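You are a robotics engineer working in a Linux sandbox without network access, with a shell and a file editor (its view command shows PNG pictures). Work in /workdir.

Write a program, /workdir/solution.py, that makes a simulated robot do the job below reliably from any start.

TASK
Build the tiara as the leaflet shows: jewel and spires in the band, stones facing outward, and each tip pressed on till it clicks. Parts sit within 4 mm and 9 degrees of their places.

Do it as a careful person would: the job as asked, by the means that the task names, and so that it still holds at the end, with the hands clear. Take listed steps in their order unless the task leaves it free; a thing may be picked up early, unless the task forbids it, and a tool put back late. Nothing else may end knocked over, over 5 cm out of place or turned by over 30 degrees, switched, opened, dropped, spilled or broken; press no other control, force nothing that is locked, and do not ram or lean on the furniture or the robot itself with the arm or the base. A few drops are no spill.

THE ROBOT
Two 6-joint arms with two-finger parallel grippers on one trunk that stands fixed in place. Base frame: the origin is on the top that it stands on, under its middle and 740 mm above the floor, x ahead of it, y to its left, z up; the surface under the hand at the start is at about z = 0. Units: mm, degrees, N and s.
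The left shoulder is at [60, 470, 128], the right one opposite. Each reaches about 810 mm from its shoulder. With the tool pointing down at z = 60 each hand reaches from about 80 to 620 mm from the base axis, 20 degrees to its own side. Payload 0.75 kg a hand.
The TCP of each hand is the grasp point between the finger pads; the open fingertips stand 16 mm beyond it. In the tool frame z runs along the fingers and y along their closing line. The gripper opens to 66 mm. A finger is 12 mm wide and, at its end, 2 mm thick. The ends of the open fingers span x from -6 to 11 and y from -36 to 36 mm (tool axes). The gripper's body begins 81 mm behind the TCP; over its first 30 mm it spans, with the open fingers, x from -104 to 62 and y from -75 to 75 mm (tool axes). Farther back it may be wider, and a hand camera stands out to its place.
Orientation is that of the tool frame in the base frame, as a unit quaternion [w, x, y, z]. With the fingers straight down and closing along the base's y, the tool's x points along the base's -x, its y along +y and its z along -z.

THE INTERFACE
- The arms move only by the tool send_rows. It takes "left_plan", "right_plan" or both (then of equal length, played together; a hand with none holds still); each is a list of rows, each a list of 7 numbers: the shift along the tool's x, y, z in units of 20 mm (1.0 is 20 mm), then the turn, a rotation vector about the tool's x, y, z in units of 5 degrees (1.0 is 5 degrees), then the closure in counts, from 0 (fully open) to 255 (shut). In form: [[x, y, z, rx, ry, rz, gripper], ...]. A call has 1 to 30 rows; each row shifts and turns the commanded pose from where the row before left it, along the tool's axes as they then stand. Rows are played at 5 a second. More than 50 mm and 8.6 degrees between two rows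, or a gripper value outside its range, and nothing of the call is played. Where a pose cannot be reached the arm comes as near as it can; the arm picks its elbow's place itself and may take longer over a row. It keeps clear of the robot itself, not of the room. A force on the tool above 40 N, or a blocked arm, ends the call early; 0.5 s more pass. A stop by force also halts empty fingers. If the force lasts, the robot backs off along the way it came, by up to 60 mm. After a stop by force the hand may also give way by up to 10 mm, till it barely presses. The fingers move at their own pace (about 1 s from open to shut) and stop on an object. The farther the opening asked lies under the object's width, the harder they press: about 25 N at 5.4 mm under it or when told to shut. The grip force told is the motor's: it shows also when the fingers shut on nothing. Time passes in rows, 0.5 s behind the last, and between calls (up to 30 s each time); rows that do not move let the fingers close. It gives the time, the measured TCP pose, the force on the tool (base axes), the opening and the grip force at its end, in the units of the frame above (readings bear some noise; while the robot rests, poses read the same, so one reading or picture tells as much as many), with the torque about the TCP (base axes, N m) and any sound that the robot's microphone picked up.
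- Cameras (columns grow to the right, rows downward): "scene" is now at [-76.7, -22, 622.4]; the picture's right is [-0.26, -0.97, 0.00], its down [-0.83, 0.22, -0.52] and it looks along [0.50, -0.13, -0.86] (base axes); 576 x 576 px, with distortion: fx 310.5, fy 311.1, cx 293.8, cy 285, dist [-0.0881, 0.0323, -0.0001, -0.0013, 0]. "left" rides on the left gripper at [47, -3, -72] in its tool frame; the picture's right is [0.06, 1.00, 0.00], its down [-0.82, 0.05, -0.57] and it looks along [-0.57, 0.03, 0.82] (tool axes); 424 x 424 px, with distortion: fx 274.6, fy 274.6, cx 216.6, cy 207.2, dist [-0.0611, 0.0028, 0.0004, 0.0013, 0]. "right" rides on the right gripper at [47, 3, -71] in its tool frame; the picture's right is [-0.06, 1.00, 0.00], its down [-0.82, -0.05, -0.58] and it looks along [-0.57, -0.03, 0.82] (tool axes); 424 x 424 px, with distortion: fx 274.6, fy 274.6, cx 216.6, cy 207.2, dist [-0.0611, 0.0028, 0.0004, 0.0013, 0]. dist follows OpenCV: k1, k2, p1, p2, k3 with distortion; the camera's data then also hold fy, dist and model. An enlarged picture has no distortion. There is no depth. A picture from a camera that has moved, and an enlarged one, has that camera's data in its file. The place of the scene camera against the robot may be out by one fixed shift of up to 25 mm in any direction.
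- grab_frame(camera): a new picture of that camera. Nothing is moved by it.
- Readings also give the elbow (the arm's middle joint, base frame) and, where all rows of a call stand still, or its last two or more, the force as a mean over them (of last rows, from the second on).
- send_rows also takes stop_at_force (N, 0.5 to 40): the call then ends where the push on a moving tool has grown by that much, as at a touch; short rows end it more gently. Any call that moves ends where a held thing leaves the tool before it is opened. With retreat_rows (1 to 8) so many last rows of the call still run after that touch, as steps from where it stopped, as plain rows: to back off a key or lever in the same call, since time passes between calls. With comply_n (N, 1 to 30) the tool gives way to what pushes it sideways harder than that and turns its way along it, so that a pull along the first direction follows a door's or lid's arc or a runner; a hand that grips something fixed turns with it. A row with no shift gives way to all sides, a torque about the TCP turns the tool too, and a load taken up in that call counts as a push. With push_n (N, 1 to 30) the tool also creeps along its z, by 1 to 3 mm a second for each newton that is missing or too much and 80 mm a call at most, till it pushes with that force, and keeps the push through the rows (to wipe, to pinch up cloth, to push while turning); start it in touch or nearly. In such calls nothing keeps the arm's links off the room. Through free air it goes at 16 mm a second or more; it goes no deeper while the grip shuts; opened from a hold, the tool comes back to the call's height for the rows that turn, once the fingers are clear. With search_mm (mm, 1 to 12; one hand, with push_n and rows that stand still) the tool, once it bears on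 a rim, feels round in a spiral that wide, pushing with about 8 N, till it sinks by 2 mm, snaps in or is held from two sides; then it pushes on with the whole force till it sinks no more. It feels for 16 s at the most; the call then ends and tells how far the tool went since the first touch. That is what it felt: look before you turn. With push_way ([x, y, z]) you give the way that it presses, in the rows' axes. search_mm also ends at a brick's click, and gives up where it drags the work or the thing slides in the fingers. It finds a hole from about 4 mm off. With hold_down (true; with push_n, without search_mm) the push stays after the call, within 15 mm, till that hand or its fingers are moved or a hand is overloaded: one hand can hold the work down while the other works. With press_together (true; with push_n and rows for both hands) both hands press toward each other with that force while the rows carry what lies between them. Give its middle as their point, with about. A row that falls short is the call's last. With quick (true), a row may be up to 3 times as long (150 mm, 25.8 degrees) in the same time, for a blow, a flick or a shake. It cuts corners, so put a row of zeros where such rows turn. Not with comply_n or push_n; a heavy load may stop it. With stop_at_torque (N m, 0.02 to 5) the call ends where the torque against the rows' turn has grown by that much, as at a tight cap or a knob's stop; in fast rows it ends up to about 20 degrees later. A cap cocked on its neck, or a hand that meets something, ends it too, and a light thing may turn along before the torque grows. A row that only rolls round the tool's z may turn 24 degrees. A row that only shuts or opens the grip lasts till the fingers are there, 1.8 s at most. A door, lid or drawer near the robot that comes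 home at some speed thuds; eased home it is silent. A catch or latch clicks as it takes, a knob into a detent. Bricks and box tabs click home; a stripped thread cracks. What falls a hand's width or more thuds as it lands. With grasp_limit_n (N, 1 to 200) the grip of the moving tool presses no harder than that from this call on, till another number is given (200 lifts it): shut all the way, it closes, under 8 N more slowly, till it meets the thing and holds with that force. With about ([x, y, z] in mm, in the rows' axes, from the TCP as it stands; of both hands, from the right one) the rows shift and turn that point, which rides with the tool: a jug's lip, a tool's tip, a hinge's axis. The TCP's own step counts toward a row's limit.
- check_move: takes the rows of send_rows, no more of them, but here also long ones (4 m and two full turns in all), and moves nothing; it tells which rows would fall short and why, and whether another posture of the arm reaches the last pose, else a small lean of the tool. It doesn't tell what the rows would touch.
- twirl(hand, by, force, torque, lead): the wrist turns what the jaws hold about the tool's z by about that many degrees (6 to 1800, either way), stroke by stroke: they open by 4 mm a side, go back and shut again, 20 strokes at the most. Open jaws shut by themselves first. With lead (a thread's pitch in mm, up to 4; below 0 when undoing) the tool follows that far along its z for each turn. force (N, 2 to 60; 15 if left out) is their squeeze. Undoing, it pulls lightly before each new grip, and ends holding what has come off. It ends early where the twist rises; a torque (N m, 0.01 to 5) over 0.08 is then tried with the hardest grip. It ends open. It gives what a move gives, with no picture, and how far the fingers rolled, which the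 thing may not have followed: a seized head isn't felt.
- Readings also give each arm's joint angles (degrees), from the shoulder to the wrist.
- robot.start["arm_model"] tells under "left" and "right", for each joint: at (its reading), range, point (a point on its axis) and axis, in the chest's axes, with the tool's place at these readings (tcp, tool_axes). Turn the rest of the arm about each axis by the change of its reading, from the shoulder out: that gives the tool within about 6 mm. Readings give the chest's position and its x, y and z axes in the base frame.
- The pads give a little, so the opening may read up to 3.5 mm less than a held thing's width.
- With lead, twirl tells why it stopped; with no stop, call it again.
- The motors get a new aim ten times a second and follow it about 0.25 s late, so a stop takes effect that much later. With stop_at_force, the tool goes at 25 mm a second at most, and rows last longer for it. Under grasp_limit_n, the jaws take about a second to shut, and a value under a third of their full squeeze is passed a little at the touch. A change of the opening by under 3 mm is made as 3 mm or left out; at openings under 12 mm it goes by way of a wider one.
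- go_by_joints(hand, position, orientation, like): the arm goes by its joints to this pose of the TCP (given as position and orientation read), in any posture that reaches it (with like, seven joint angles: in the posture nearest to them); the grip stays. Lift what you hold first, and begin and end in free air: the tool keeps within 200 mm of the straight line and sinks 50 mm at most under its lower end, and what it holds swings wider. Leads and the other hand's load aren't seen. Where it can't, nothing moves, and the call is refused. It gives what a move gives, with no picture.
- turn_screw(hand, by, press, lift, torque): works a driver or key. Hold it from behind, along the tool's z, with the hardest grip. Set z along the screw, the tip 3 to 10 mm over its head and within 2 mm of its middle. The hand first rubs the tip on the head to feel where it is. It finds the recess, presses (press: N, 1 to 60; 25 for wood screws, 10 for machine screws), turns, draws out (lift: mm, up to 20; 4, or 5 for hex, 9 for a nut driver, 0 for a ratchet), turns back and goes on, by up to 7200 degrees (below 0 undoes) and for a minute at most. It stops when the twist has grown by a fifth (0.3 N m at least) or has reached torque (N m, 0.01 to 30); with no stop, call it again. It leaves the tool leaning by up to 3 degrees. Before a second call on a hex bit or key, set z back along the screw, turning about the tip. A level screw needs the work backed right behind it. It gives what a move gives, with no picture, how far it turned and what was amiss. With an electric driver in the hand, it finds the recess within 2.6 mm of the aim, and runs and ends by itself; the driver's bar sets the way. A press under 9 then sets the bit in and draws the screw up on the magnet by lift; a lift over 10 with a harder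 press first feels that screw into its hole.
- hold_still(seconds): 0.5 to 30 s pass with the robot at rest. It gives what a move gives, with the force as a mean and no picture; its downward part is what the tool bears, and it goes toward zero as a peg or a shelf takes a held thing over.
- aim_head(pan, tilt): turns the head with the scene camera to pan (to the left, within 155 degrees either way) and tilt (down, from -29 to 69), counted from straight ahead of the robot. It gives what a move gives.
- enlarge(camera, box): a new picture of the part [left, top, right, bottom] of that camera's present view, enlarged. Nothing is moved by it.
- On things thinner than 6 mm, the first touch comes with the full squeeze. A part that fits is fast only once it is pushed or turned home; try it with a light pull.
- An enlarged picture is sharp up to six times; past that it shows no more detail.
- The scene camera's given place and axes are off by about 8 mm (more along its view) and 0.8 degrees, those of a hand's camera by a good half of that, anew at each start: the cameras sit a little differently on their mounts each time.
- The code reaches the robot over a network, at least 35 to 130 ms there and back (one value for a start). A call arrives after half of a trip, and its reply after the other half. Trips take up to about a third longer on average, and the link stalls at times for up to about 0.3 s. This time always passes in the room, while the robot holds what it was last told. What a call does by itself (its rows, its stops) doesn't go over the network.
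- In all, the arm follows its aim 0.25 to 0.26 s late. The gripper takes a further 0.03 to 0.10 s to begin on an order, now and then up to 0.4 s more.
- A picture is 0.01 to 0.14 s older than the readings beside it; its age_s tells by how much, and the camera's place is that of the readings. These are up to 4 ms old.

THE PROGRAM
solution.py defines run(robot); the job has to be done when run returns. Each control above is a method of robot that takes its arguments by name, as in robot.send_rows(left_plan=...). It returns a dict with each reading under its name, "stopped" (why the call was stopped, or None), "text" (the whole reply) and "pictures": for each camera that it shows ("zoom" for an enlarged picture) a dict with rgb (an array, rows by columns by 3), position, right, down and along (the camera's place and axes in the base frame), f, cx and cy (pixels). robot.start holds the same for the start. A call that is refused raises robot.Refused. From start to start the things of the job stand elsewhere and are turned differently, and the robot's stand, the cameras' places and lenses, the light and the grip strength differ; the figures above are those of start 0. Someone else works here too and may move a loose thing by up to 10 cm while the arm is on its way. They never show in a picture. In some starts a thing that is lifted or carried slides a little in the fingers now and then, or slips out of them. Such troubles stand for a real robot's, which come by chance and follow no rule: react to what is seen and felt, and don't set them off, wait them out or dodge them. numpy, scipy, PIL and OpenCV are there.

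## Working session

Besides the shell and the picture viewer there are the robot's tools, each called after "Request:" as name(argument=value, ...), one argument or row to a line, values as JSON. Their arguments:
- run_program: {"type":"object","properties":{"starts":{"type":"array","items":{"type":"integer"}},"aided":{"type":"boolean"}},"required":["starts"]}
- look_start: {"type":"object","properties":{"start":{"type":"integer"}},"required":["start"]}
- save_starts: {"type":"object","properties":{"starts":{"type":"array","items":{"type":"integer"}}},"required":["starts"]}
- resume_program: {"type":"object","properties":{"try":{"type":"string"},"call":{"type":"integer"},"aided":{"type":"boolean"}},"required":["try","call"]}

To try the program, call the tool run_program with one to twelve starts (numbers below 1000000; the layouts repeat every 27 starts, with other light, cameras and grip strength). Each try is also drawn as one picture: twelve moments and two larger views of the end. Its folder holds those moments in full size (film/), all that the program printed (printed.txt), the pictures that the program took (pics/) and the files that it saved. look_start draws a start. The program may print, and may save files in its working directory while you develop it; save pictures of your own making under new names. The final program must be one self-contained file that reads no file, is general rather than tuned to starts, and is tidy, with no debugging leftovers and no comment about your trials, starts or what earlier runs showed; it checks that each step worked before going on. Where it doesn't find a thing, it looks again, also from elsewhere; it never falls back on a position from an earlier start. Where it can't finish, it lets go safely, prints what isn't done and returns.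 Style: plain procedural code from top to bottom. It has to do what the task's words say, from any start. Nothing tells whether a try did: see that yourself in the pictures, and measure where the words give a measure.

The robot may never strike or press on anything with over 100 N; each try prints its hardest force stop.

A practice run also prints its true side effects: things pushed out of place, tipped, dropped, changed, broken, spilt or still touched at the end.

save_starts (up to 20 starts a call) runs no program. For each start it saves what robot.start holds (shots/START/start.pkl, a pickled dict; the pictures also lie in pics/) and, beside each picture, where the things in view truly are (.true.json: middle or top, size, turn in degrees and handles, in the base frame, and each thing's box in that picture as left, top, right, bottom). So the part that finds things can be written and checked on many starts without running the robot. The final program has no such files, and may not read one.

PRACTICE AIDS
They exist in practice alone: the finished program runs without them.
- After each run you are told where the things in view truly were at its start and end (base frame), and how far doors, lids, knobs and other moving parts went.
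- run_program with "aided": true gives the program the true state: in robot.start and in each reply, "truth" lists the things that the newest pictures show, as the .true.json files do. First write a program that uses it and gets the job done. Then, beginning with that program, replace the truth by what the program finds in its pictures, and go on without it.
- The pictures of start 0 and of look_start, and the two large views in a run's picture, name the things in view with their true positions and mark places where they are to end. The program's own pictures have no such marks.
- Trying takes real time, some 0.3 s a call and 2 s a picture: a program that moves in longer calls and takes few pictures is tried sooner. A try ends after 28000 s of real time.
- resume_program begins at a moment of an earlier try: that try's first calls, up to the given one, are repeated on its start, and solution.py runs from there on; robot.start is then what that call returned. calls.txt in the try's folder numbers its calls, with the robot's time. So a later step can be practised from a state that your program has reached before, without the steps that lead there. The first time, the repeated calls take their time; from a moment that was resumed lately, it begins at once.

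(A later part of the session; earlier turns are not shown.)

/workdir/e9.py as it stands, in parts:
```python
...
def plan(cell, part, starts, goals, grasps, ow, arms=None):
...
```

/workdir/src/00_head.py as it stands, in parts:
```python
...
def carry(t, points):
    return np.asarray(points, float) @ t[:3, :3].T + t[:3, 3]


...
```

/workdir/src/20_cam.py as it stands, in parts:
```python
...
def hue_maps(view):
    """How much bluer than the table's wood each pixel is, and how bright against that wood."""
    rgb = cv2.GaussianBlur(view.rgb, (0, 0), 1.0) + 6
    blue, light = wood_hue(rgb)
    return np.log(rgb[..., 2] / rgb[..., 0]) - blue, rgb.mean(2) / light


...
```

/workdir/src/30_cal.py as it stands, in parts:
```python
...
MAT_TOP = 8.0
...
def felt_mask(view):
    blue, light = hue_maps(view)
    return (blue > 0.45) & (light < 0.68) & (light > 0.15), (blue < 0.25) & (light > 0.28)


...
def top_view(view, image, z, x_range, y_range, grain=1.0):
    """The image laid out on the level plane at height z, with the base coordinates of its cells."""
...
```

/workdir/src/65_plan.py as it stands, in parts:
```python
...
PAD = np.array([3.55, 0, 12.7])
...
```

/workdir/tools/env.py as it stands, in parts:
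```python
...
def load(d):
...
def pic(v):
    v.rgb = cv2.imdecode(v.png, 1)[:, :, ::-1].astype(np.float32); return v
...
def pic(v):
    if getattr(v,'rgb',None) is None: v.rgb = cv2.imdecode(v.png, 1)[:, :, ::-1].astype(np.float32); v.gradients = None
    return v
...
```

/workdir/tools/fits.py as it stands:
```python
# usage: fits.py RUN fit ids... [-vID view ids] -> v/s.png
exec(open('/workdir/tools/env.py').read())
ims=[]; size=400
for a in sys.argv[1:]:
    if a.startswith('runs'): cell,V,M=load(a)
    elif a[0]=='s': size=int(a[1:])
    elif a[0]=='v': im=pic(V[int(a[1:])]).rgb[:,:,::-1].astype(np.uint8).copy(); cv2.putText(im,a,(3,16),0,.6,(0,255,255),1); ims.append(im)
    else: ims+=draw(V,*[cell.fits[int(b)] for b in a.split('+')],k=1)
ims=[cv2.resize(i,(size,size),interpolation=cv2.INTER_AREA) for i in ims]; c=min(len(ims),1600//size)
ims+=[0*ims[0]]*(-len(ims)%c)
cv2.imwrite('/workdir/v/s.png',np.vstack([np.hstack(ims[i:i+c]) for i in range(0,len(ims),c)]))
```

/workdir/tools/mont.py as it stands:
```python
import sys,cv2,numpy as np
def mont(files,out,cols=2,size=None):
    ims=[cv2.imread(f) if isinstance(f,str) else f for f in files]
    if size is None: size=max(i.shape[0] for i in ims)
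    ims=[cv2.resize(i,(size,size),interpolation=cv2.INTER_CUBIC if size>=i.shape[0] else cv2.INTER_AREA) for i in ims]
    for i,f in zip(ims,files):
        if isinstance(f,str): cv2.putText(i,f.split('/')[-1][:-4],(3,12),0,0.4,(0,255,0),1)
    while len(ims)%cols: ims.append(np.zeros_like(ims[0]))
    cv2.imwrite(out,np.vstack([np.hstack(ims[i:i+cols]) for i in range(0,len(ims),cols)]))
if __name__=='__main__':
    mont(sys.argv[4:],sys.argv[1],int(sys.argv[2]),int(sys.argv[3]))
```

```bash
cd /workdir; for s in 31 32 36 38 41; do echo "== $s $(tail -1 runs/019_start$s/notes.txt)"; grep 'TEXT' runs/019_start$s/notes.txt | cut -d' ' -f4- | cut -c1-90 | sort | uniq -c; done; for s in 32 36 41; do echo "=== $s"; grep -v ' cal \|home_in\| rests ' runs/019_start$s/notes.txt | grep -B9 -m2 TROUBLE | cut -c1-200; done
```

```text
== 31 real 1420 s
      9 heard: snap
== 32 real 1832 s
      9 heard: snap
== 36 real 1650 s
      9 heard: snap
== 38 real 1259 s
      9 heard: snap
== 41 real 515 s
      1 stopped in row 8 (right hand): the held thing left the tool; the commanded pose is now the
=== 32
[317 v136] fit 75 tallest spire views [133, 134, 135] n [329, 348, 0] score 0.54 moved [-0.21 -0.74  0.48 -0.54 -0.04 -0.04] slack 0.02
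[317 v136] line up 4 [ 0.48 -0.95 16.71] tilt 0.6
[325 v139] fit 76 band views [136, 137, 138] n [446, 531, 202] score 0.62 moved [ 0.02 -0.03  0.01 -0.    0.   -0.01] slack 0.45
[325 v139] fit 77 tallest spire views [136, 137, 138] n [329, 348, 0] score 0.54 moved [ 0.16  0.27  0.    0.38  0.04 -0.05] slack 0.02
[325 v139] line up 5 [ 0.61 -0.83 16.96] tilt 0.2
[326 v139] entered err [-0.14 -0.9   8.41 -0.19 -0.03  0.07] F [-0.4 -1.6  4.2] w 2.9 30.5 q [-77.  31.  71. -10.  52.  25.]
[327 v139] down 0 err [-0.02 -0.98  1.54 -0.19 -0.08  0.08] F [-0.3 -2.9  6. ] w 2.9 29.8 q [-77.  32.  72. -10.  51.  25.]
[328 v139] down 5 err [-0.25 -0.84  1.43 -0.46  0.02  0.  ] F [-1.7  4.3  3.8] w 2.9 30.4 q [-77.  31.  73. -11.  51.  25.]
[329 v139] down 10 err [-0.25 -0.77  1.42 -0.44  0.02  0.  ] F [ 1.2 -3.4  8.4] w 2.9 30.3 q [-77.  31.  73. -11.  51.  25.]
[330 v139] TROUBLE the tallest spire does not go into its slot
--
[1085 v410] press 0 10 [-0.08  0.67  3.61] F [-0.1  4.1  9.4] w 12.9
[1086 v410] press 0 14 [-0.    0.65  3.46] F [ 0.2 -0.3  8.3] w 12.9
[1087 v410] press 0 18 [-0.16  0.56  3.35] F [-0.1  2.4 10.8] w 12.9
[1088 v410] press 0 22 [-0.19  0.67  2.69] F [ 1.6  6.4 12.7] w 12.9
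[1089 v410] TEXT heard: snap
[1089 v410] press 0 26 [-1.29 -1.04  0.14] F [ 1.2  2.  11.8] w 12.9
[1095 v413] fit 213 pearl tip views [410, 411, 412] n [148, 100, 0] score 0.56 moved [-0.06 -0.37  0.37 -1.02 -0.3   0.26] slack 0.33
[1095 v413] SITS True [-0.06 -0.37  0.37 -1.02 -0.3   0.26]
[1095 v413] PLAN pearl tip right ease 3.6 opening 24 lean [38, 51] [ 153.65 -375.14    6.96] [ 210.18 -166.     62.22]
[1102 v416] TROUBLE the pearl tip is not where it was
=== 36
[595 v236] press 0 26 [ 1.97 -0.5   3.61] F [ 6.7  1.8 19.4] w 12.9
[596 v236] press 0 30 [ 1.78 -2.78 -1.44] F [ 4.6  1.2 16.8] w 12.9
[597 v236] press 0 34 [ 1.9  -2.84 -1.75] F [ 6.9  0.3 19.7] w 12.9
[601 v239] fit 115 shortest spire views [236, 237, 238] n [229, 230, 177] score 0.20 moved [-0.97 -1.07 -0.53  0.26 -3.99  3.52] slack 0.34
[601 v239] fit 116 shortest spire views [236, 237, 238] n [226, 222, 187] score 0.46 moved [-0.28 -0.11 -0.13 -0.07 -0.12 -0.1 ] slack 0.32
[601 v239] PULL -31.18709150694717 135.83333684984186 6.473719556547378
[605 v242] fit 117 shortest spire views [239, 240, 241] n [227, 172, 201] score 0.47 moved [-0.24 -0.08 -0.1   0.12 -0.1  -0.33] slack 0.26
[605 v242] fit 118 crystal tip views [239, 240, 241] n [88, 129, 110] score 0.24 moved [ 0.9  -0.1   2.59  0.52  2.95 -0.14] slack 0.01
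[605 v242] fit 119 crystal tip views [239, 240, 241] n [78, 187, 94] score 0.20 moved [  5.24  -0.74   2.02  -0.57 -15.22   1.97] slack 0.01
[605 v242] TROUBLE the crystal tip is not held as it was
--
[968 v378] press 0 10 [0.75 1.28 3.27] F [ 1.   2.4 12. ] w 12.6
[969 v378] press 0 14 [0.66 1.   2.58] F [ 2.2  2.3 12.4] w 12.6
[970 v378] TEXT heard: snap
[970 v378] press 0 18 [ 1.49 -0.86  0.13] F [-1.5 -1.3  9.6] w 12.6
[976 v381] fit 191 pearl tip views [378, 379, 380] n [149, 80, 130] score 0.63 moved [ 0.08  0.17  0.92  0.35  0.06 -0.19] slack 0.41
[976 v381] SITS True [ 0.08  0.17  0.92  0.35  0.06 -0.19]
[976 v381] PLAN pearl tip right ease 2.4 opening 24 lean [28, 60] [ 349.01 -255.6     6.59] [232.53 -79.5   62.12]
[982 v384] again 0.49 pearl tip [ 347.02 -263.09    8.  ] [ 346.02 -264.09    6.76]
[984 v384] SHORT [-0.18  0.69 -0.18  2.39  0.04 -2.48]
[985 v384] TROUBLE the right arm fell short of its goal
=== 41
[226 v103] down 0 err [ 0.05 -0.07 -0.13  0.17 -0.31  0.07] F [-1.2 -2.8  6.5] w 2.9 25.8 q [  33.   -6.  132.   45.   52. -103.]
[231 v106] fit 50 tallest spire views [103, 104, 105] n [417, 420, 389] score 0.66 moved [ 0.4  -0.38 -0.32 -0.25 -0.09 -0.32] slack 0.21
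[231 v106] SITS True [ 0.4  -0.38 -0.32 -0.25 -0.09 -0.32]
[231 v106] PLAN tall spire right ease 4.0 opening 16 lean [45, 45] [405.88  71.01  10.2 ] [ 269.95 -229.85   12.56]
[237 v109] fit 51 tall spire views [106, 107, 108] n [362, 329, 313] score 0.62 moved [-0.44 -0.38 -0.01  0.16 -0.13  0.31] slack 0.38
[243 v109] at grasp err [-0.77  0.01 -0.42  0.01  0.01  0.33] F [2.1 1.6 3.5] w 16.0 0.1 q [ 48.  40.  69.  45.  44. -70.]
[244 v109] shut err [-0.67  0.49 -0.69  0.25  0.13  0.09] F [2.  0.9 5. ] w 2.9 25.8 q [ 48.  40.  70.  45.  43. -70.]
[246 v109] STOP stopped in row 8 (right hand): the held thing left the tool; the commanded pose is now the measured one
[246 v109] TEXT stopped in row 8 (right hand): the held thing left the tool; the commanded pose is now the measured one
[247 v109] TROUBLE the right arm was stopped: stopped in row 8 (right hand): the held thing left the tool; the commanded pose is now the measured one
--
[274 v134] tip 0.91 [ 149.5 -117.     8. ]
[274 v134] tip 0.89 [ 283. -390.   16.]
[274 v134] tip 0.82 [ 272.5 -322.5   16. ]
[274 v134] tip 0.68 [ 410.5 -393.    16. ]
[274 v134] tip 0.63 [ 248.5 -522.     8. ]
[274 v134] tip 0.60 [ 463.  -379.5    8. ]
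[274 v134] PLAN tall spire right ease 4.0 opening 16 lean [44, 45] [403.02  69.39  31.56] [ 269.94 -229.87   12.56]
[279 v137] fit 62 tall spire views [134, 135, 136] n [444, 333, 364] score 0.11 moved [-1.9   1.65 -0.05 -1.7   1.94 -1.41] slack 0.17
[279 v137] fit 63 tall spire views [134, 135, 136] n [399, 394, 354] score 0.09 moved [ 4.14  9.19 -0.11  0.17 -0.03 -1.7 ] slack 0.11
[279 v137] TROUBLE the tall spire is not where it was
```

```bash
cd /workdir && ls runs/019_start33/pics runs/019_start34/pics | head -30; python - <<'E'
import pickle
for s in (33,34,39):
    L=pickle.load(open('runs/019_start%d/log.pkl'%s,'rb'))['start']
    print(s,[(L[a+'_position'],L[a+'_joint angles']) for a in ('left','right')], L.get('head pan, tilt'))
E
```

```text
runs/019_start33/pics:
000_left.json
000_left.png
000_right.json
000_right.png
000_scene.json
000_scene.png
006_zoom.json
006_zoom.png

runs/019_start34/pics:
000_left.json
000_left.png
000_right.json
000_right.png
000_scene.json
000_scene.png
33 [([394.6, 469.6, 202.2], [0.1, -3.7, 0.0, 99.4, -0.1, 85.5, 0.2]), ([317.4, -450.8, 345.5], [4.2, -14.3, 0.0, 82.4, 0.0, 113.0, 4.2])] [-18.7, 64.4]
34 [([351.1, 32.5, 215.7], [56.3, 44.9, 0.0, 22.2, 0.1, 114.3, 56.0]), ([310.1, -281.7, 300.1], [37.0, -6.6, 0.0, 83.7, -0.1, 104.0, 36.8])] [-21.2, 59.0]
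39 [([351.0, 31.6, 215.3], [56.4, 45.7, 0.0, 20.8, 0.1, 115.0, 56.0]), ([374.1, -305.2, 218.7], [27.7, -0.1, 0.0, 91.9, 0.0, 89.3, 27.5])] [-18.3, 47.8]
```

```bash
cd /workdir && export OMP_NUM_THREADS=1; python tools/fits.py runs/019_start33 s530 v0 runs/019_start32 v413 v414 v415 runs/019_start36 v236 v237 v238 v240 v241 && python - <<'E'
import cv2
i=cv2.imread('/workdir/v/s.png'); cv2.imwrite('/workdir/v/s.png',cv2.resize(i,None,fx=.8,fy=.8,interpolation=cv2.INTER_AREA))
E
grep -v ' cal \|home_in' runs/019_start32/notes.txt | grep -A14 'TROUBLE the pearl' | cut -c1-170;  grep -v ' cal \|home_in' runs/019_start36/notes.txt | grep -B19 'PULL' | cut -c1-170
```

```text
[1102 v416] TROUBLE the pearl tip is not where it was
[1130 v441] fit 214 band views [438, 439, 440] n [378, 393, 365] score 0.36 moved [ 0.26  0.67 -0.19  0.02  0.19  0.14] slack 0.28
[1130 v441] band ring 0.55 [ 243 -100   18] 180
[1133 v444] fit 215 band views [441, 442, 443] n [358, 381, 389] score 0.35 moved [-1.69 -0.47  0.32  0.09  0.51 -1.85] slack 0.28
[1133 v444] fit 216 band views [441, 442, 443] n [373, 399, 376] score 0.35 moved [ 0.01  0.02 -0.01  0.04 -0.04  0.01] slack 0.27
[1133 v444] fit 217 band views [441, 442, 443] n [349, 369, 409] score 0.23 moved [-1.67 -0.56  0.64 -0.56  0.27 -1.4 ] slack 0.14
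[1133 v444] fit 218 band views [441, 442, 443] n [362, 384, 403] score 0.23 moved [-0.09 -0.06 -0.22  0.16 -0.    0.1 ] slack 0.18
[1133 v444] fit 219 band views [441, 442, 443] n [359, 379, 380] score 0.24 moved [-1.43 -0.45  0.48  0.59  0.01 -1.77] slack 0.29
[1133 v444] fit 220 band views [441, 442, 443] n [373, 393, 368] score 0.24 moved [-0.03 -0.11 -0.08 -0.12  0.05 -0.19] slack 0.29
[1133 v444] fit 221 band views [441, 442, 443] n [345, 371, 384] score 0.28 moved [-1.55 -0.58  0.1   0.04  0.31 -1.72] slack 0.32
[1133 v444] fit 222 band views [441, 442, 443] n [353, 375, 367] score 0.28 moved [-0.    0.02  0.01  0.01  0.03 -0.  ] slack 0.28
[1133 v444] fit 223 band views [441, 442, 443] n [344, 359, 387] score 0.27 moved [-1.56 -0.46  0.12  0.13  0.28 -1.85] slack 0.35
[1133 v444] fit 224 band views [441, 442, 443] n [354, 379, 375] score 0.28 moved [-0.01  0.    0.01 -0.01  0.02  0.02] slack 0.32
[1133 v444] rests 225 pearl tip [(90, -158, 97, 0.58), (147, -51, 65, 0.4), (0, -23, 58, 0.47), (89, 174, 55, 0.44), (148, -98, 48, 0.37)]
[1133 v444] tip 0.71 [ 406. -249.    8.]
[573 v230] shut err [ 0.38  0.81  0.25  0.11 -0.51  0.26] F [ 0.7 -1.2  4.5] w 12.9 33.1 q [-15.  12. 125.  51.  38.  76.]
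[580 v233] fit 111 shortest spire views [230, 231, 232] n [226, 168, 213] score 0.50 moved [ 0.46 -0.12 -0.05 -0.21 -0.21 -0.6 ] slack 0.33
[580 v233] fit 112 crystal tip views [230, 231, 232] n [112, 121, 102] score 0.39 moved [-0.27  0.02  0.01  0.09  2.27 -0.04] slack 0.01
[580 v233] line up 0 [-2.11 -1.92 13.28] tilt 2.8
[587 v236] fit 113 shortest spire views [233, 234, 235] n [227, 172, 196] score 0.48 moved [ 0.02  0.09  0.1  -0.06 -0.04 -0.04] slack 0.35
[587 v236] fit 114 crystal tip views [233, 234, 235] n [111, 120, 104] score 0.42 moved [ 0.2  -0.05 -0.13  0.02  0.22  0.01] slack 0.01
[587 v236] line up 1 [-0.04 -0.54  9.37] tilt 0.2
[588 v236] press 2.5 0 [1.09 0.78 6.26] F [ 1.5 -0.5  6.3] w 12.9
[589 v236] press 0 0 [0.6  1.23 5.87] F [ 4.1  1.1 11.2] w 12.9
[590 v236] press 0 5 [0.62 1.2  5.72] F [ 5.4  3.5 12.2] w 12.9
[591 v236] press 0 10 [0.46 0.9  5.42] F [ 9.4  3.8 14.9] w 12.9
[592 v236] press 0 14 [0.44 0.44 5.36] F [ 7.6  3.1 15.7] w 12.9
[593 v236] press 0 18 [ 0.66 -0.06  5.16] F [ 7.6  3.5 18. ] w 12.9
[594 v236] press 0 22 [ 1.58 -0.38  5.05] F [ 8.5  2.4 20.4] w 12.9
[595 v236] press 0 26 [ 1.97 -0.5   3.61] F [ 6.7  1.8 19.4] w 12.9
[596 v236] press 0 30 [ 1.78 -2.78 -1.44] F [ 4.6  1.2 16.8] w 12.9
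[597 v236] press 0 34 [ 1.9  -2.84 -1.75] F [ 6.9  0.3 19.7] w 12.9
[601 v239] fit 115 shortest spire views [236, 237, 238] n [229, 230, 177] score 0.20 moved [-0.97 -1.07 -0.53  0.26 -3.99  3.52] slack 0.34
[601 v239] fit 116 shortest spire views [236, 237, 238] n [226, 222, 187] score 0.46 moved [-0.28 -0.11 -0.13 -0.07 -0.12 -0.1 ] slack 0.32
[601 v239] PULL -31.18709150694717 135.83333684984186 6.473719556547378
--
[743 v300] SITS True [-0.36 -0.35  0.28 -0.28 -0.34 -0.12]
[743 v300] PLAN pearl tip right ease 5.0 opening 24 lean [14, 15] [ 363.45 -519.01   -0.47] [ 218.91 -179.87   80.71]
[749 v303] again 0.48 pearl tip [ 363.46 -519.01    8.  ] [ 363.46 -519.01    8.53]
[749 v303] rests 144 pearl tip [(0, 64, 127, 0.55), (90, 116, 47, 0.37), (90, 89, 45, 0.37), (89, 64, 15, 0.29), (150, -54, 14, 0.27)]
[756 v303] at grasp err [ 0.57  0.48 -0.47  0.07 -0.02 -0.08] F [ 4.5  1.3 -3.7] w 23.4 0.0 q [  0.   6. 128. -17.  47. 103.]
[757 v303] shut err [ 1.22  0.76 -0.25  0.12 -0.25 -0.02] F [7.2 0.7 1.2] w 12.9 32.5 q [  0.   5. 128. -17.  47. 103.]
[764 v306] fit 145 tall spire views [303, 304, 305] n [317, 290, 334] score 0.56 moved [ 0.25  0.12  0.38  0.09 -0.35  0.18] slack 0.44
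[764 v306] fit 146 pearl tip views [303, 304, 305] n [93, 89, 90] score 0.39 moved [-0.99  0.41  0.04  0.66 -0.17 -0.06] slack 0.01
[764 v306] line up 0 [-2.1   1.93 14.5 ] tilt 0.9
[772 v309] fit 147 tall spire views [306, 307, 308] n [316, 236, 316] score 0.56 moved [ 0.1   0.03  0.07 -0.03  0.04 -0.15] slack 0.33
[772 v309] fit 148 pearl tip views [306, 307, 308] n [100, 90, 89] score 0.43 moved [-0.23  0.19  0.23  0.1   0.16 -0.04] slack 0.01
[772 v309] line up 1 [0.01 0.24 9.27] tilt 0.2
[773 v309] press 2.5 0 [1.48 3.43 6.22] F [ 1.8  1.4 11.3] w 12.6
[774 v309] press 0 0 [1.75 3.26 6.14] F [ 1.9  3.4 14.1] w 12.6
[775 v309] press 0 5 [0.49 2.28 6.15] F [ 2.9  3.  13.5] w 12.6
[776 v309] press 0 10 [0.39 1.87 6.17] F [ 3.8  3.1 14.6] w 12.6
[777 v309] press 0 14 [0.41 1.77 5.98] F [ 3.4  3.4 16.5] w 12.6
[781 v312] fit 149 tall spire views [309, 310, 311] n [321, 287, 311] score 0.55 moved [-0.71 -0.53 -7.02  0.09  0.09 -0.06] slack 0.28
[781 v312] fit 150 tall spire views [309, 310, 311] n [320, 288, 311] score 0.55 moved [-0.72 -0.54 -0.15  0.08  0.07 -0.09] slack 0.29
[781 v312] PULL 277.257278812232 277.7530035797097 -0.016960990284845323
--
[849 v336] fit 163 tall spire views [333, 334, 335] n [127, 274, 0] score 0.63 moved [-0.64 -0.99 -0.29  0.24  0.43 -1.75] slack 0.45
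[849 v336] fit 164 pearl tip views [333, 334, 335] n [96, 115, 0] score 0.53 moved [0.21 0.86 0.52 0.27 1.65 0.23] slack 0.02
[849 v336] line up 0 [ 0.15  3.22 14.16] tilt 2.5
[857 v339] fit 165 tall spire views [336, 337, 338] n [114, 249, 0] score 0.62 moved [ 0.09 -0.39 -0.5  -0.09 -0.04 -0.32] slack 0.41
[857 v339] fit 166 pearl tip views [336, 337, 338] n [98, 108, 0] score 0.54 moved [-0.45 -0.27 -0.36 -0.24  0.07 -0.01] slack 0.02
[857 v339] line up 1 [-0.35  1.19 10.22] tilt 0.5
[865 v342] fit 167 tall spire views [339, 340, 341] n [104, 243, 0] score 0.63 moved [ 0.18 -0.09 -0.2  -0.02  0.05 -0.39] slack 0.19
[865 v342] fit 168 pearl tip views [339, 340, 341] n [97, 109, 0] score 0.55 moved [ 0.04  0.06  0.2   0.24  0.04 -0.  ] slack 0.01
[865 v342] line up 2 [ 0.38  1.03 10.03] tilt 0.7
[872 v345] fit 169 tall spire views [342, 343, 344] n [99, 240, 0] score 0.65 moved [ 0.   -0.22 -0.01  0.04 -0.02 -0.14] slack 0.16
[872 v345] fit 170 pearl tip views [342, 343, 344] n [97, 106, 0] score 0.53 moved [ 0.18 -0.31 -0.15 -0.13 -0.2  -0.01] slack 0.01
[872 v345] line up 3 [ 0.75 -0.31  9.32] tilt 0.5
[873 v345] press 2.5 0 [1.64 2.28 6.56] F [-1.1  1.9 10.3] w 12.6
[874 v345] press 0 0 [2.18 2.72 6.6 ] F [ 1.8  4.3 14.1] w 12.6
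[875 v345] press 0 5 [0.84 2.31 6.32] F [ 2.   6.3 16.9] w 12.6
[876 v345] press 0 10 [0.4  2.11 6.36] F [ 0.9  5.7 16.3] w 12.6
[877 v345] press 0 14 [0.33 2.28 6.3 ] F [ 0.1  5.  18.7] w 12.6
[881 v348] fit 171 tall spire views [345, 346, 347] n [113, 318, 0] score 0.62 moved [-0.23  0.14 -6.66  0.01 -0.72  0.82] slack 0.26
[881 v348] fit 172 tall spire views [345, 346, 347] n [108, 313, 0] score 0.63 moved [-0.24  0.14 -0.02  0.12 -0.6   0.52] slack 0.08
[881 v348] PULL 160.11847392233315 159.060061469633 0.3397615042917437
```

View /workdir/v/s.png

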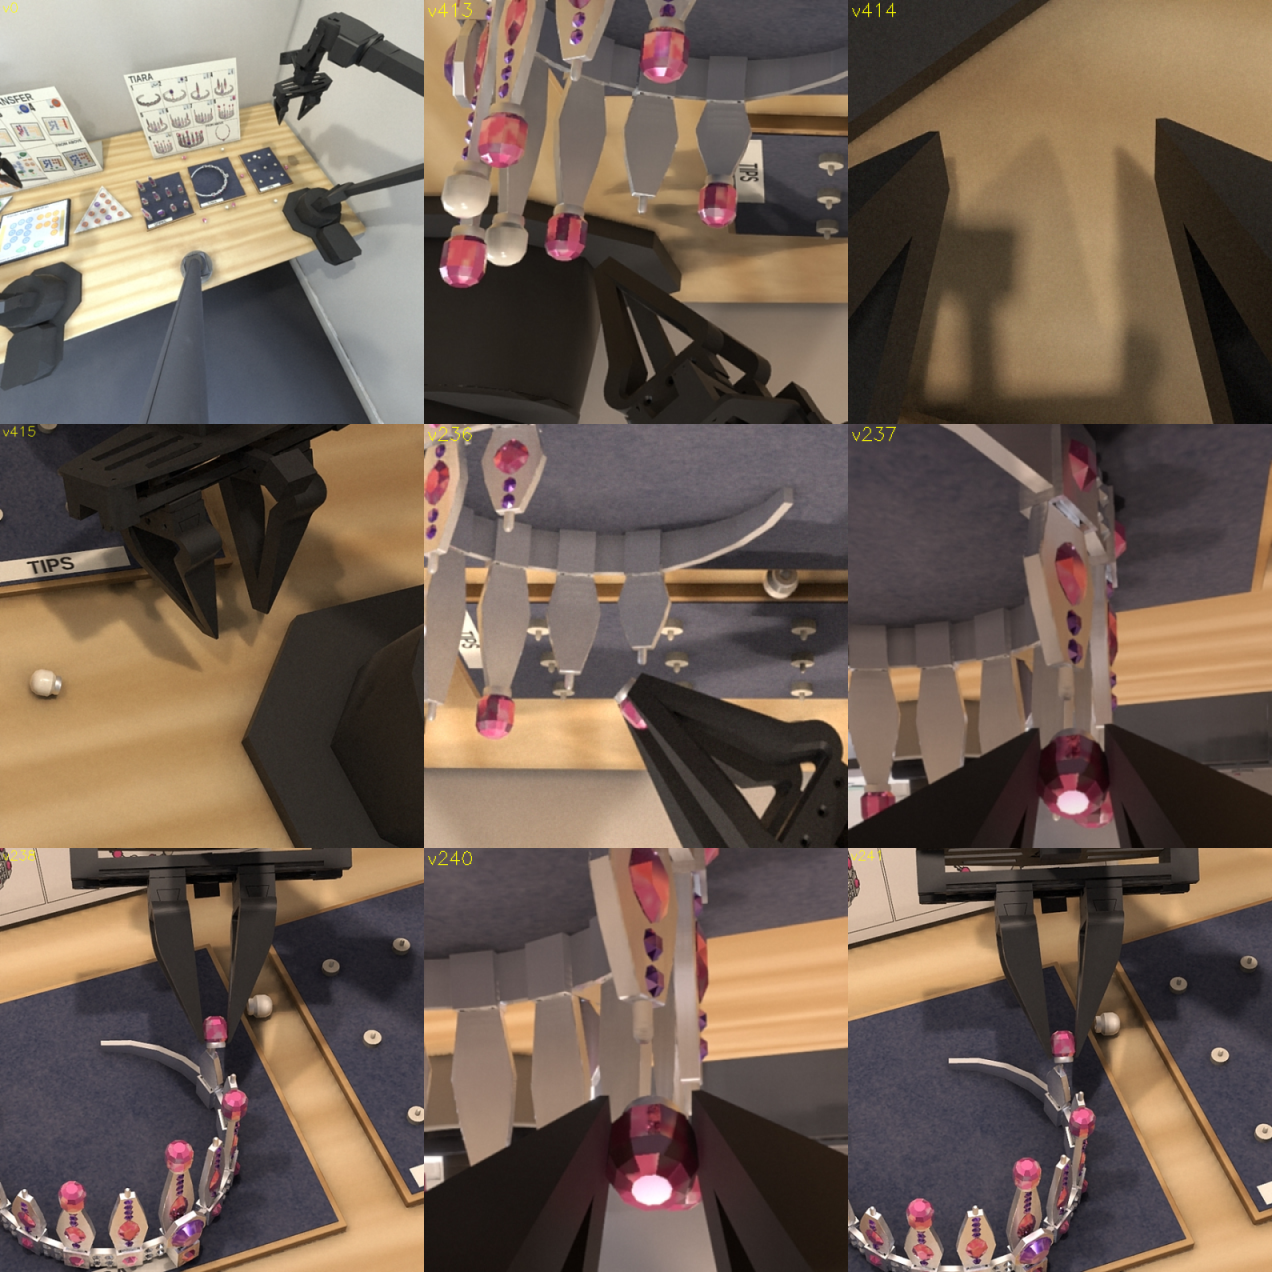

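```bash
cd /workdir && cat > tools/presses.py <<'E'
# table of press attempts and insertions
import sys,re
num=lambda s:[float(x) for x in re.findall(r'-?\d+\.?\d*(?:e-?\d+)?',s)]
for d in sys.argv[2:]:
    print('==',d); row=None; mode=sys.argv[1]
    for l in open(d+'/notes.txt'):
        if ' PLAN ' in l: plan=l.split('PLAN ')[1]; plan='%-7s %s %s'%(plan.split()[0][:7], 'R' if 'right' in plan else 'L', re.search(r'lean \[(.*?)\]',plan).group(1).split(', ')[1])
        if ' line up ' in l: lu=num(l.split('line up')[1])
        if mode=='p':
            if ' press ' in l:
                v=num(l.split('press')[1])
                if v[0]>0 and row is None: row=[]; head='%s %s n%d (%4.1f %4.1f)'%(l.split()[0][1:],plan,lu[0],lu[1],lu[2])
                if row is not None: row.append(v)
                if snap and row: print(head,'| %4.1f %4.1f %3.1f F%2.0f |'%(*row[0][2:5],row[0][7]),' '.join('%.1f'%r[4] for r in row[1:]),'SNAP',int(v[1])); row=None
            if 'PULL' in l and row: print(head,'| %4.1f %4.1f %3.1f F%2.0f |'%(*row[0][2:5],row[0][7]),' '.join('%.1f'%r[4] for r in row[1:]),'FAIL'); row=None
            snap='heard: snap' in l
        else:
            if ' entered ' in l: v=num(l.split('err')[1]); print('\n%s %s n%d (%4.1f %4.1f) | %4.1f %4.1f %4.1f'%(l.split()[0][1:],plan,lu[0],lu[1],lu[2],*v[:3]),end=' |')
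            if '] down ' in l: print(' %.1f'%num(l.split('err')[1])[2],end='')
            if ' SITS' in l and 'crystal' not in plan and 'pearl' not in plan: print(' sits %.1f'%num(l.split('SITS')[1])[2],end='')
    print()
E
python tools/presses.py p runs/019_start3{1,2,6,8}; python tools/presses.py i runs/019_start3{1,2,6,8}
```

```text
== runs/019_start31
550 crystal R 44 n1 (-0.4 -0.5) | -0.2  0.4 5.2 F 8 | 5.0 4.7 3.1 2.8 2.6 0.2 SNAP 22
590 crystal R 59 n1 (-0.1  0.1) | -0.2 -0.2 5.8 F 6 | 5.2 4.0 3.6 3.0 0.6 SNAP 18
646 crystal R 44 n1 ( 0.3 -0.2) |  0.2  1.4 6.0 F 6 | 5.7 4.5 3.4 2.9 2.9 0.2 SNAP 22
705 crystal R 44 n1 ( 0.7 -0.1) |  0.8  0.3 5.5 F 5 | 4.6 3.3 2.9 0.1 SNAP 14
762 crystal R 43 n1 (-0.5 -0.2) |  0.8  1.4 5.5 F 6 | 5.2 3.8 3.3 2.9 -0.2 SNAP 18
798 pearl   R 15 n1 ( 0.2 -0.1) |  0.3  1.9 5.5 F 8 | 4.8 3.2 3.1 3.0 2.6 0.2 SNAP 22
835 pearl   R 15 n1 ( 0.1 -0.1) |  1.1  1.5 4.9 F 7 | 3.1 2.7 2.8 2.7 2.8 2.4 -0.1 SNAP 26
874 pearl   R 15 n1 ( 0.1  0.2) | -0.0  2.0 5.7 F 5 | 3.7 3.2 2.7 2.9 0.4 SNAP 18
914 pearl   R 24 n1 ( 0.1 -0.5) | -0.1  1.0 5.5 F 5 | 4.2 3.9 2.7 0.3 SNAP 14

== runs/019_start32
765 crystal R 51 n1 (-0.4 -0.1) |  0.4  2.2 6.4 F 5 | 6.2 6.1 6.1 6.2 FAIL
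784 crystal R 51 n1 ( 0.2  0.3) | -1.3  0.7 5.4 F 2 | 4.6 3.4 2.6 2.1 -0.2 SNAP 18
823 crystal R 60 n1 ( 0.0 -0.1) |  2.1  2.0 5.7 F 6 | 4.8 3.1 2.8 2.7 2.1 -0.0 SNAP 22
881 crystal R 51 n1 (-0.2  0.6) |  0.8  1.7 6.4 F 8 | 5.4 5.2 4.0 3.3 0.8 SNAP 18
941 crystal R 51 n1 ( 0.2  0.2) | -0.9  0.3 5.4 F 6 | 4.6 3.7 2.9 2.5 0.1 SNAP 18
996 crystal R 51 n1 ( 0.2  0.0) | -0.1  1.5 5.7 F 5 | 5.2 4.8 3.0 2.6 2.4 -0.3 SNAP 22
1044 pearl   R 15 n2 ( 0.1 -0.5) |  1.4  1.9 5.0 F 7 | 4.2 3.0 2.8 2.5 2.5 0.3 SNAP 22
1082 pearl   R 14 n1 ( 0.6  0.2) |  2.1  1.2 5.2 F 8 | 4.8 4.5 3.6 3.5 3.4 2.7 0.1 SNAP 26
1184 pearl   R 52 n2 (-0.3 -0.3) | -0.3  0.1 5.3 F 8 | 5.0 3.8 2.9 2.5 -0.2 SNAP 18
1243 pearl   R 51 n1 ( 0.3 -0.1) | -0.8  1.4 6.8 F 5 | 5.9 5.3 4.2 3.6 3.2 0.5 SNAP 22

== runs/019_start36
474 crystal R 44 n1 (-0.3  0.5) |  0.8  1.1 4.3 F 5 | 2.6 2.1 1.1 0.9 0.4 -2.4 SNAP 22
512 crystal R 51 n1 ( 0.2  0.3) | -0.1  0.1 4.9 F 8 | 3.6 3.5 3.0 0.2 SNAP 14
549 crystal R 51 n1 (-0.1 -0.2) | -0.4  2.2 6.2 F 7 | 5.6 4.4 3.9 0.6 SNAP 14
588 crystal R 59 n1 (-0.0 -0.5) |  1.1  0.8 6.3 F 6 | 5.9 5.7 5.4 5.4 5.2 5.0 3.6 -1.4 -1.8 FAIL
664 crystal R 59 n1 (-0.2 -0.2) | -0.7  0.6 5.0 F 8 | 4.3 3.0 2.1 0.0 SNAP 14
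731 crystal R 44 n3 ( 0.0 -0.4) |  1.5  1.2 5.6 F 8 | 4.6 3.9 3.1 2.9 2.6 -0.0 SNAP 22
773 pearl   R 15 n1 ( 0.0  0.2) |  1.5  3.4 6.2 F11 | 6.1 6.2 6.2 6.0 FAIL
818 pearl   R 15 n4 ( 0.0  0.1) |  0.9  2.1 5.2 F 9 | 3.7 2.9 1.2 SNAP 10
873 pearl   R 25 n3 ( 0.8 -0.3) |  1.6  2.3 6.6 F10 | 6.6 6.3 6.4 6.3 FAIL
907 pearl   R 25 n3 ( 0.2  0.4) |  0.9  1.7 5.4 F 8 | 4.6 4.1 3.7 3.2 0.4 SNAP 18
965 pearl   R 25 n3 ( 0.3 -0.2) |  1.1  2.9 5.4 F 8 | 4.3 3.5 3.3 2.6 0.1 SNAP 18
1043 pearl   R 60 n1 ( 0.4  0.3) | -0.1 -0.1 5.2 F 6 | 4.9 3.5 2.8 2.3 -0.1 SNAP 18

== runs/019_start38
466 crystal R 51 n1 (-0.2  0.2) |  0.3  0.1 5.9 F 6 | 5.2 4.1 3.4 0.3 SNAP 14
500 crystal R 59 n1 ( 0.2 -0.5) | -0.2  1.4 5.9 F 8 | 4.3 4.1 3.8 0.5 SNAP 14
552 crystal R 59 n1 ( 0.2 -0.2) |  0.8  1.4 6.2 F 7 | 5.5 4.2 3.7 1.2 SNAP 14
609 crystal R 59 n1 (-0.4 -0.2) | -0.4  1.1 5.0 F 8 | 4.7 3.9 2.7 2.5 -0.1 SNAP 18
672 crystal R 59 n2 ( 0.4 -0.2) |  0.6  2.6 5.6 F 8 | 5.0 4.5 3.4 2.6 0.1 SNAP 18
711 pearl   R 14 n1 (-0.1 -0.1) | -0.1  2.0 5.6 F 9 | 4.3 3.5 2.9 0.7 SNAP 14
746 pearl   R 15 n1 (-0.2 -0.1) |  0.1  1.0 5.2 F 6 | 3.4 3.3 0.7 SNAP 10
788 pearl   R 34 n2 (-0.3 -0.2) |  0.3  0.1 3.5 F 9 | 3.2 1.3 SNAP 5
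847 pearl   R 59 n1 (-0.5  0.1) |  0.2  0.8 6.0 F 8 | 4.9 4.5 3.7 0.5 SNAP 14

== runs/019_start31

128 front   L 15 n2 (-0.6 -0.2) | -1.0  0.4 11.7 |
141 front   L 15 n1 ( 0.2  0.0) | -0.3  0.8  7.1 | 0.6 sits 0.8
179 tallest L 25 n2 ( 0.3  0.3) | -0.2  0.4  6.6 | -1.4 sits -0.0
218 tall    R 44 n1 (-0.2 -0.4) |  0.6  0.6  9.0 | -0.2 sits 0.1
259 tall    L 25 n2 (-0.4 -0.6) | -0.7  0.9  4.9 | -0.7 sits 0.2
290 medium  R 25 n1 ( 0.5 -0.0) |  0.5  0.1  6.5 | -0.4 sits -0.3
335 medium  L 15 n2 (-0.3 -0.5) | -0.3  0.6  6.5 | -0.9 sits 0.4
371 short   R 25 n1 (-0.3 -0.1) |  0.7  1.5 10.3 | -0.2 sits 0.1
429 short   L 15 n4 ( 0.1  0.1) | -0.2  0.2  6.2 | -0.9 sits 0.4
470 shortes R 15 n2 (-0.1  0.1) |  0.6  0.7  7.9 | -0.6 sits 0.1
513 shortes L 0 n2 (-0.3 -0.1) | -0.5  0.6  4.8 | -0.1 sits 0.5
== runs/019_start32

150 front   L 14 n3 (-0.1  0.6) | -0.3  0.1  7.9 | 0.2 sits 0.9
198 tallest L 25 n3 ( 0.5 -0.6) | -0.3  0.7  6.3 | 1.7 1.6 1.6
254 tallest L 25 n6 (-0.2 -0.5) | -0.4  0.5  7.2 | 1.5 1.6 1.6
279 tallest L 25 n2 ( 0.1  0.5) |  0.3 -0.0  7.0 | 1.7 1.6 1.5
326 tallest L 25 n5 ( 0.6 -0.8) | -0.1 -0.9  8.4 | 1.5 1.4 1.4
348 tallest L 25 n1 (-0.3 -0.3) | -0.2  0.3  6.4 | -0.1
400 tallest L 24 n1 (-0.4 -0.2) |  0.2 -0.3  7.7 | 0.7 sits -0.3
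436 tall    R 35 n1 ( 0.1  0.1) |  0.1 -0.0  8.3 | -0.5 sits -0.4
478 tall    L 25 n2 (-0.0 -0.1) | -0.1 -1.0  9.6 | 1.0 sits 0.1
516 medium  R 25 n1 ( 0.2 -0.3) |  0.5  0.7  7.7 | -0.2 sits -0.5
558 medium  L 15 n2 (-0.3 -0.6) |  1.4 -2.4 11.5 |
579 medium  L 15 n2 ( 0.0 -0.3) |  0.1 -1.3  9.5 | 9.2 -1.1 sits -0.2
614 short   R 25 n1 (-0.0 -0.0) |  1.9  2.9 12.1 |
628 short   R 25 n1 ( 0.2 -0.2) |  0.9  0.6  6.9 | -0.7 sits -0.0
661 short   L 15 n1 ( 0.3 -0.5) | -0.5  0.4  7.2 | 0.1 sits 0.1
696 shortes R 15 n1 (-0.1 -0.2) | -0.0 -0.1  5.3 | -0.2 sits -0.2
732 shortes L 0 n1 ( 0.2 -0.0) | -0.4 -0.3  6.6 | -0.5 sits 0.5
== runs/019_start36

116 front   R 14 n1 ( 0.3 -0.2) |  0.1  0.1  6.2 | -0.0 sits 0.2
147 tallest R 35 n1 (-0.0 -0.4) |  1.9  2.1 11.8 |
158 tallest R 35 n1 ( 0.1 -0.2) |  0.1  0.3  6.9 | -0.4 sits -0.3
191 tall    R 35 n1 (-0.1 -0.4) |  0.6  0.1  8.2 | -0.1 sits -0.6
225 tall    L 34 n1 ( 0.1 -0.5) |  1.3 -2.7 12.2 |
238 tall    L 34 n1 (-0.3  0.6) | -0.0 -0.1  9.2 | -0.5 sits 0.2
273 medium  R 25 n1 (-0.1  0.3) | -0.3  0.3  7.4 | -0.6 sits 0.1
308 medium  L 24 n1 (-0.5  0.4) | -0.2 -0.1  7.4 | -0.5 sits 0.2
346 short   R 15 n1 ( 0.6  0.1) |  0.2  0.2  7.5 | 0.5 sits -0.1
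379 short   R 0 n1 (-0.5  0.1) | -0.3  0.5  8.9 | -0.6 sits -0.1
411 shortes R 35 n1 ( 0.2 -0.3) |  0.5  0.5  8.7 | -0.5 sits 0.2
442 shortes R 0 n1 ( 0.2 -0.5) | -0.5  0.1  4.7 | -1.3 sits -0.1
== runs/019_start38

126 front   R 15 n2 (-0.5  0.1) | -0.1 -0.7  7.2 | -0.1 sits 0.8
164 tallest R 25 n2 ( 0.5 -0.2) | -0.1 -0.5  8.0 | -0.2 sits -0.3
195 tall    R 25 n1 ( 0.3  0.1) | -0.4  0.7  7.5 | 0.3 sits 0.2
232 tall    L 54 n1 (-0.2  0.5) | -0.5 -0.9 10.3 | 10.3 -0.6 sits 0.1
268 medium  R 25 n1 (-0.1 -0.1) |  0.4  0.2  6.6 | 0.4 sits 0.1
308 medium  R 0 n2 ( 0.5 -0.1) |  0.2 -0.1  7.0 | 0.5 sits 0.1
338 short   R 15 n1 ( 0.2 -0.1) |  0.5  0.2  6.9 | -0.7 sits 0.1
372 short   R 15 n1 (-0.3 -0.4) | -0.1 -0.8  5.0 | -0.8 sits -0.1
404 shortes R 25 n1 ( 0.1  0.3) |  0.1 -0.5  7.3 | -0.2 sits 0.4
436 shortes R 0 n1 (-0.3 -0.3) |  0.0 -0.5  7.8 | -0.6 sits 0.7
```

```bash
cd /workdir && export OMP_NUM_THREADS=1; cat > t16.py <<'E'
exec(open('/workdir/tools/env.py').read())
cell,V,M=load('runs/019_start33')
v=pic(V[0]); print(v.wood)
blue,light=hue_maps(v); f,w=felt_mask(v)
c=lambda a:cv2.resize(a[180:330,150:420],None,fx=2.9,fy=2.9,interpolation=cv2.INTER_NEAREST)
g=lambda a:cv2.cvtColor((np.clip(a,0,1)*255).astype(np.uint8),cv2.COLOR_GRAY2BGR)
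cv2.imwrite('v/s.png',np.vstack([np.hstack([c(v.rgb[:,:,::-1].astype(np.uint8)),c(g(f*1.))]),np.hstack([c(g(blue)),c(g(light))])]))
print(blue[250,290],light[250,290],v.rgb[250,290],v.rgb[300,300])
E
python t16.py
```

```text
(np.float64(-0.3686511349854481), np.float64(193.0))
0.6085533 0.4684481 [75. 81. 97.] [237. 217. 167.]
```

View /workdir/v/s.png

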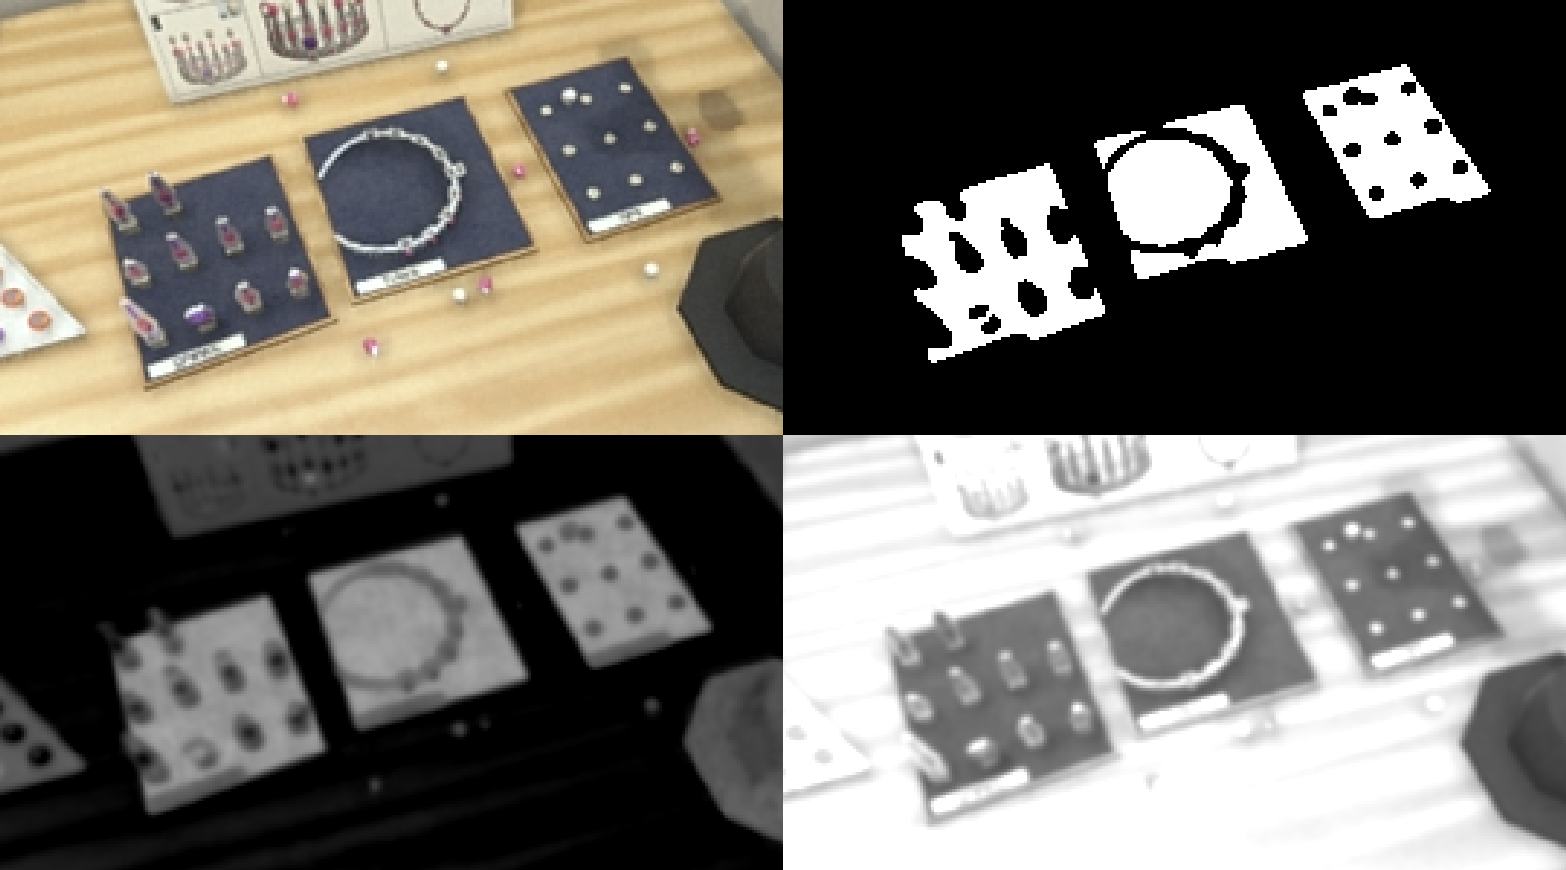

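```bash
cd /workdir && export OMP_NUM_THREADS=1; cat runs/019_start33/notes.txt; cat > t16.py <<'E'
exec(open('/workdir/tools/env.py').read())
cell,V,M=load('runs/019_start33')
view=pic(V[0])
felt, points = top_view(view, felt_mask(view)[0].astype(np.float32), MAT_TOP, (20, 560), (-650, 350))
felt = cv2.morphologyEx((felt > 0.5).astype(np.uint8), cv2.MORPH_OPEN, np.ones((3, 3)))
felt = cv2.morphologyEx(felt, cv2.MORPH_CLOSE, np.ones((11, 11)))
count, labels, stats, _ = cv2.connectedComponentsWithStats(felt)
for label in 1 + np.argsort(-stats[1:, cv2.CC_STAT_AREA])[:6]:
    print(stats[label,4],np.round(np.hstack(cv2.minAreaRect(points[labels == label][:, :2].astype(np.float32)))))
E
python t16.py; cat t12.py | head -40
```

```text
[5 v1] cal None 145 266 rms 0.18 surprise 2.8 False
real 4 s
32364 [ 325. -164.  189.  207.   90.]
26809 [308.  65. 208. 179.   3.]
25660 [ 317. -402.  207.  146.    1.]
157 [ 27. -17.  12.  14.  90.]
6 [20.  7.  2.  1. 90.]
exec(open('tools/env.py').read())
ims=[]; DBG.keep=False
for s in (0,2,3,13):
    cell,V,M=load('runs/015_start%d'%s)
    grid=[pic(v) for v in V if v.tag=='grid']; bv=[pic(v) for v in V if v.tag=='band']
    look_from_all=lambda *a: bv
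    cell.parts=cell.parts[:10]
    t0=time.time(); band=thing('band',np.eye(4)); sc=find_band(cell,grid,band,scenery(cell)); b=[t for t in truth(s) if t['name']=='tiara band'][0]
    print(s,DBG.lines[-1],'%.2f'%sc,band.pose[:3,3]+12*band.pose[:3,0]-b['centre'],wrap(azimuth_of(band.pose[:3,0])+90-b['yaw']).round(1),np.arccos(band.pose[2,2])/RAD,time.time()-t0)
    t0=time.time(); known=scenery(cell)+[band]
    found=spot_tips(grid,table_spots(cell,(300,-250,0),760,1.5),known); print(time.time()-t0)
    T=[t for t in truth(s) if t['name'].endswith('tip')]
    for l,name,spot in found[:13]:
        vs=[v for v in grid if in_picture(v,project(v,spot),30)][:1]
        tip=fit_resting_tip(cell,vs,name,spot,known)
        tr=[(t['name'][:2],t['tilt'],t['yaw']) for t in T if np.linalg.norm(t['centre']-spot)<14]
        print('  %.2f %s %.2f'%(l,name[:2],tip.score),spot.round(),end='')
    print(time.time()-t0)
```

```bash
cd /workdir && export OMP_NUM_THREADS=1; cat > t16.py <<'E'
exec(open('/workdir/tools/env.py').read())
cell,V,M=load('runs/019_start36')
for m in M:
    if 977<=m['call']<=987: print(m['call'], m['arm'], carry(m['tool'],PAD), m['force'], m['opening'], m['q'].round(1), m['q']-m['aim'], m['extra'])
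cell,V,M=load('runs/019_start41')
for m in M:
    if 243<=m['call']<=247: print(m['call'], m['arm'], carry(m['tool'],PAD), m['force'], m['opening'], m['extra'])
print([(v.index,v.tag) for v in V[109:135:3]])
E
python t16.py; python tools/fits.py runs/019_start36 s400 v381 v382 v383 v385 runs/019_start41 v109 v110 v111 v124 v134 v135 v136 v129
```

```text
977 right [ 269.66 -209.75  103.88] [-0.6 -0.8 -6.6] 20.6 [ 37.4   9.2 104.2  23.3  81.   46.8] [ 0.07  1.53  1.72  0.2  -0.92 -0.93] {'stopped': None}
978 right [ 270.74 -209.29  105.96] [ 2.3  2.3 -2.7] 31.8 [ 37.4   8.8 104.2  23.2  80.8  46.9] [ 0.08  1.12  1.68  0.1  -1.16 -0.83] {'stopped': None}
979 right [ 349.85 -261.06   40.7 ] [2.7 1.6 1.3] 31.8 [ 21.8  -0.1 133.   45.3  32.5  97. ] [-0.11  0.93  0.06  1.17 -0.2  -1.92] {'stopped': None}
983 right [ 349.5  -261.64   40.48] [2.5 2.5 1.1] 23.8 [ 21.6  -0.  133.   45.5  32.7  97. ] [-0.29  0.95  0.12  1.36 -0.01 -1.92] {'stopped': None}
984 right [ 348.11 -260.71   19.47] [0.7 1.5 4.4] 23.8 [ 20.5   4.1 133.7  52.3  32.   85.1] [ 0.14  1.05  0.29  2.38 -0.46 -2.79] {'stopped': None}
985 right [ 345.85 -260.64   19.18] [-2.5  0.3 -3.6] 23.8 [ 20.5   4.1 133.7  52.   32.6  85.5] [ 0.04  0.88  0.81 -0.17 -0.03 -0.2 ] {'stopped': None}
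243 right [404.5   70.49  68.47] [2.1 1.6 3.5] 16.0 {'stopped': None}
244 right [404.6   71.01  68.23] [2.  0.9 5. ] 2.9 {'stopped': None}
245 right [403.44  70.26  89.6 ] [ 0.1 -0.1 -6.2] 2.9 {'stopped': None}
246 right [380.83 -64.79 124.71] [1.1 1.7 0.1] 0.0 {'stopped': 'stopped in row 8 (right hand): the held thing left the tool; the commanded pose is now the measured one', 'stopped in row 8 (right hand)': 'the held thing left the tool; the commanded pose is now the measured one'}
247 right [380.85 -64.95 124.83] [-0.5 -1.1 -0.5] 0.0 {'stopped': None}
[(109, 'tall spire 1'), (112, 'stock'), (115, 'stock'), (118, 'stock'), (121, 'stock'), (124, 'stock'), (127, 'stock'), (130, 'stock'), (133, 'stock')]
```

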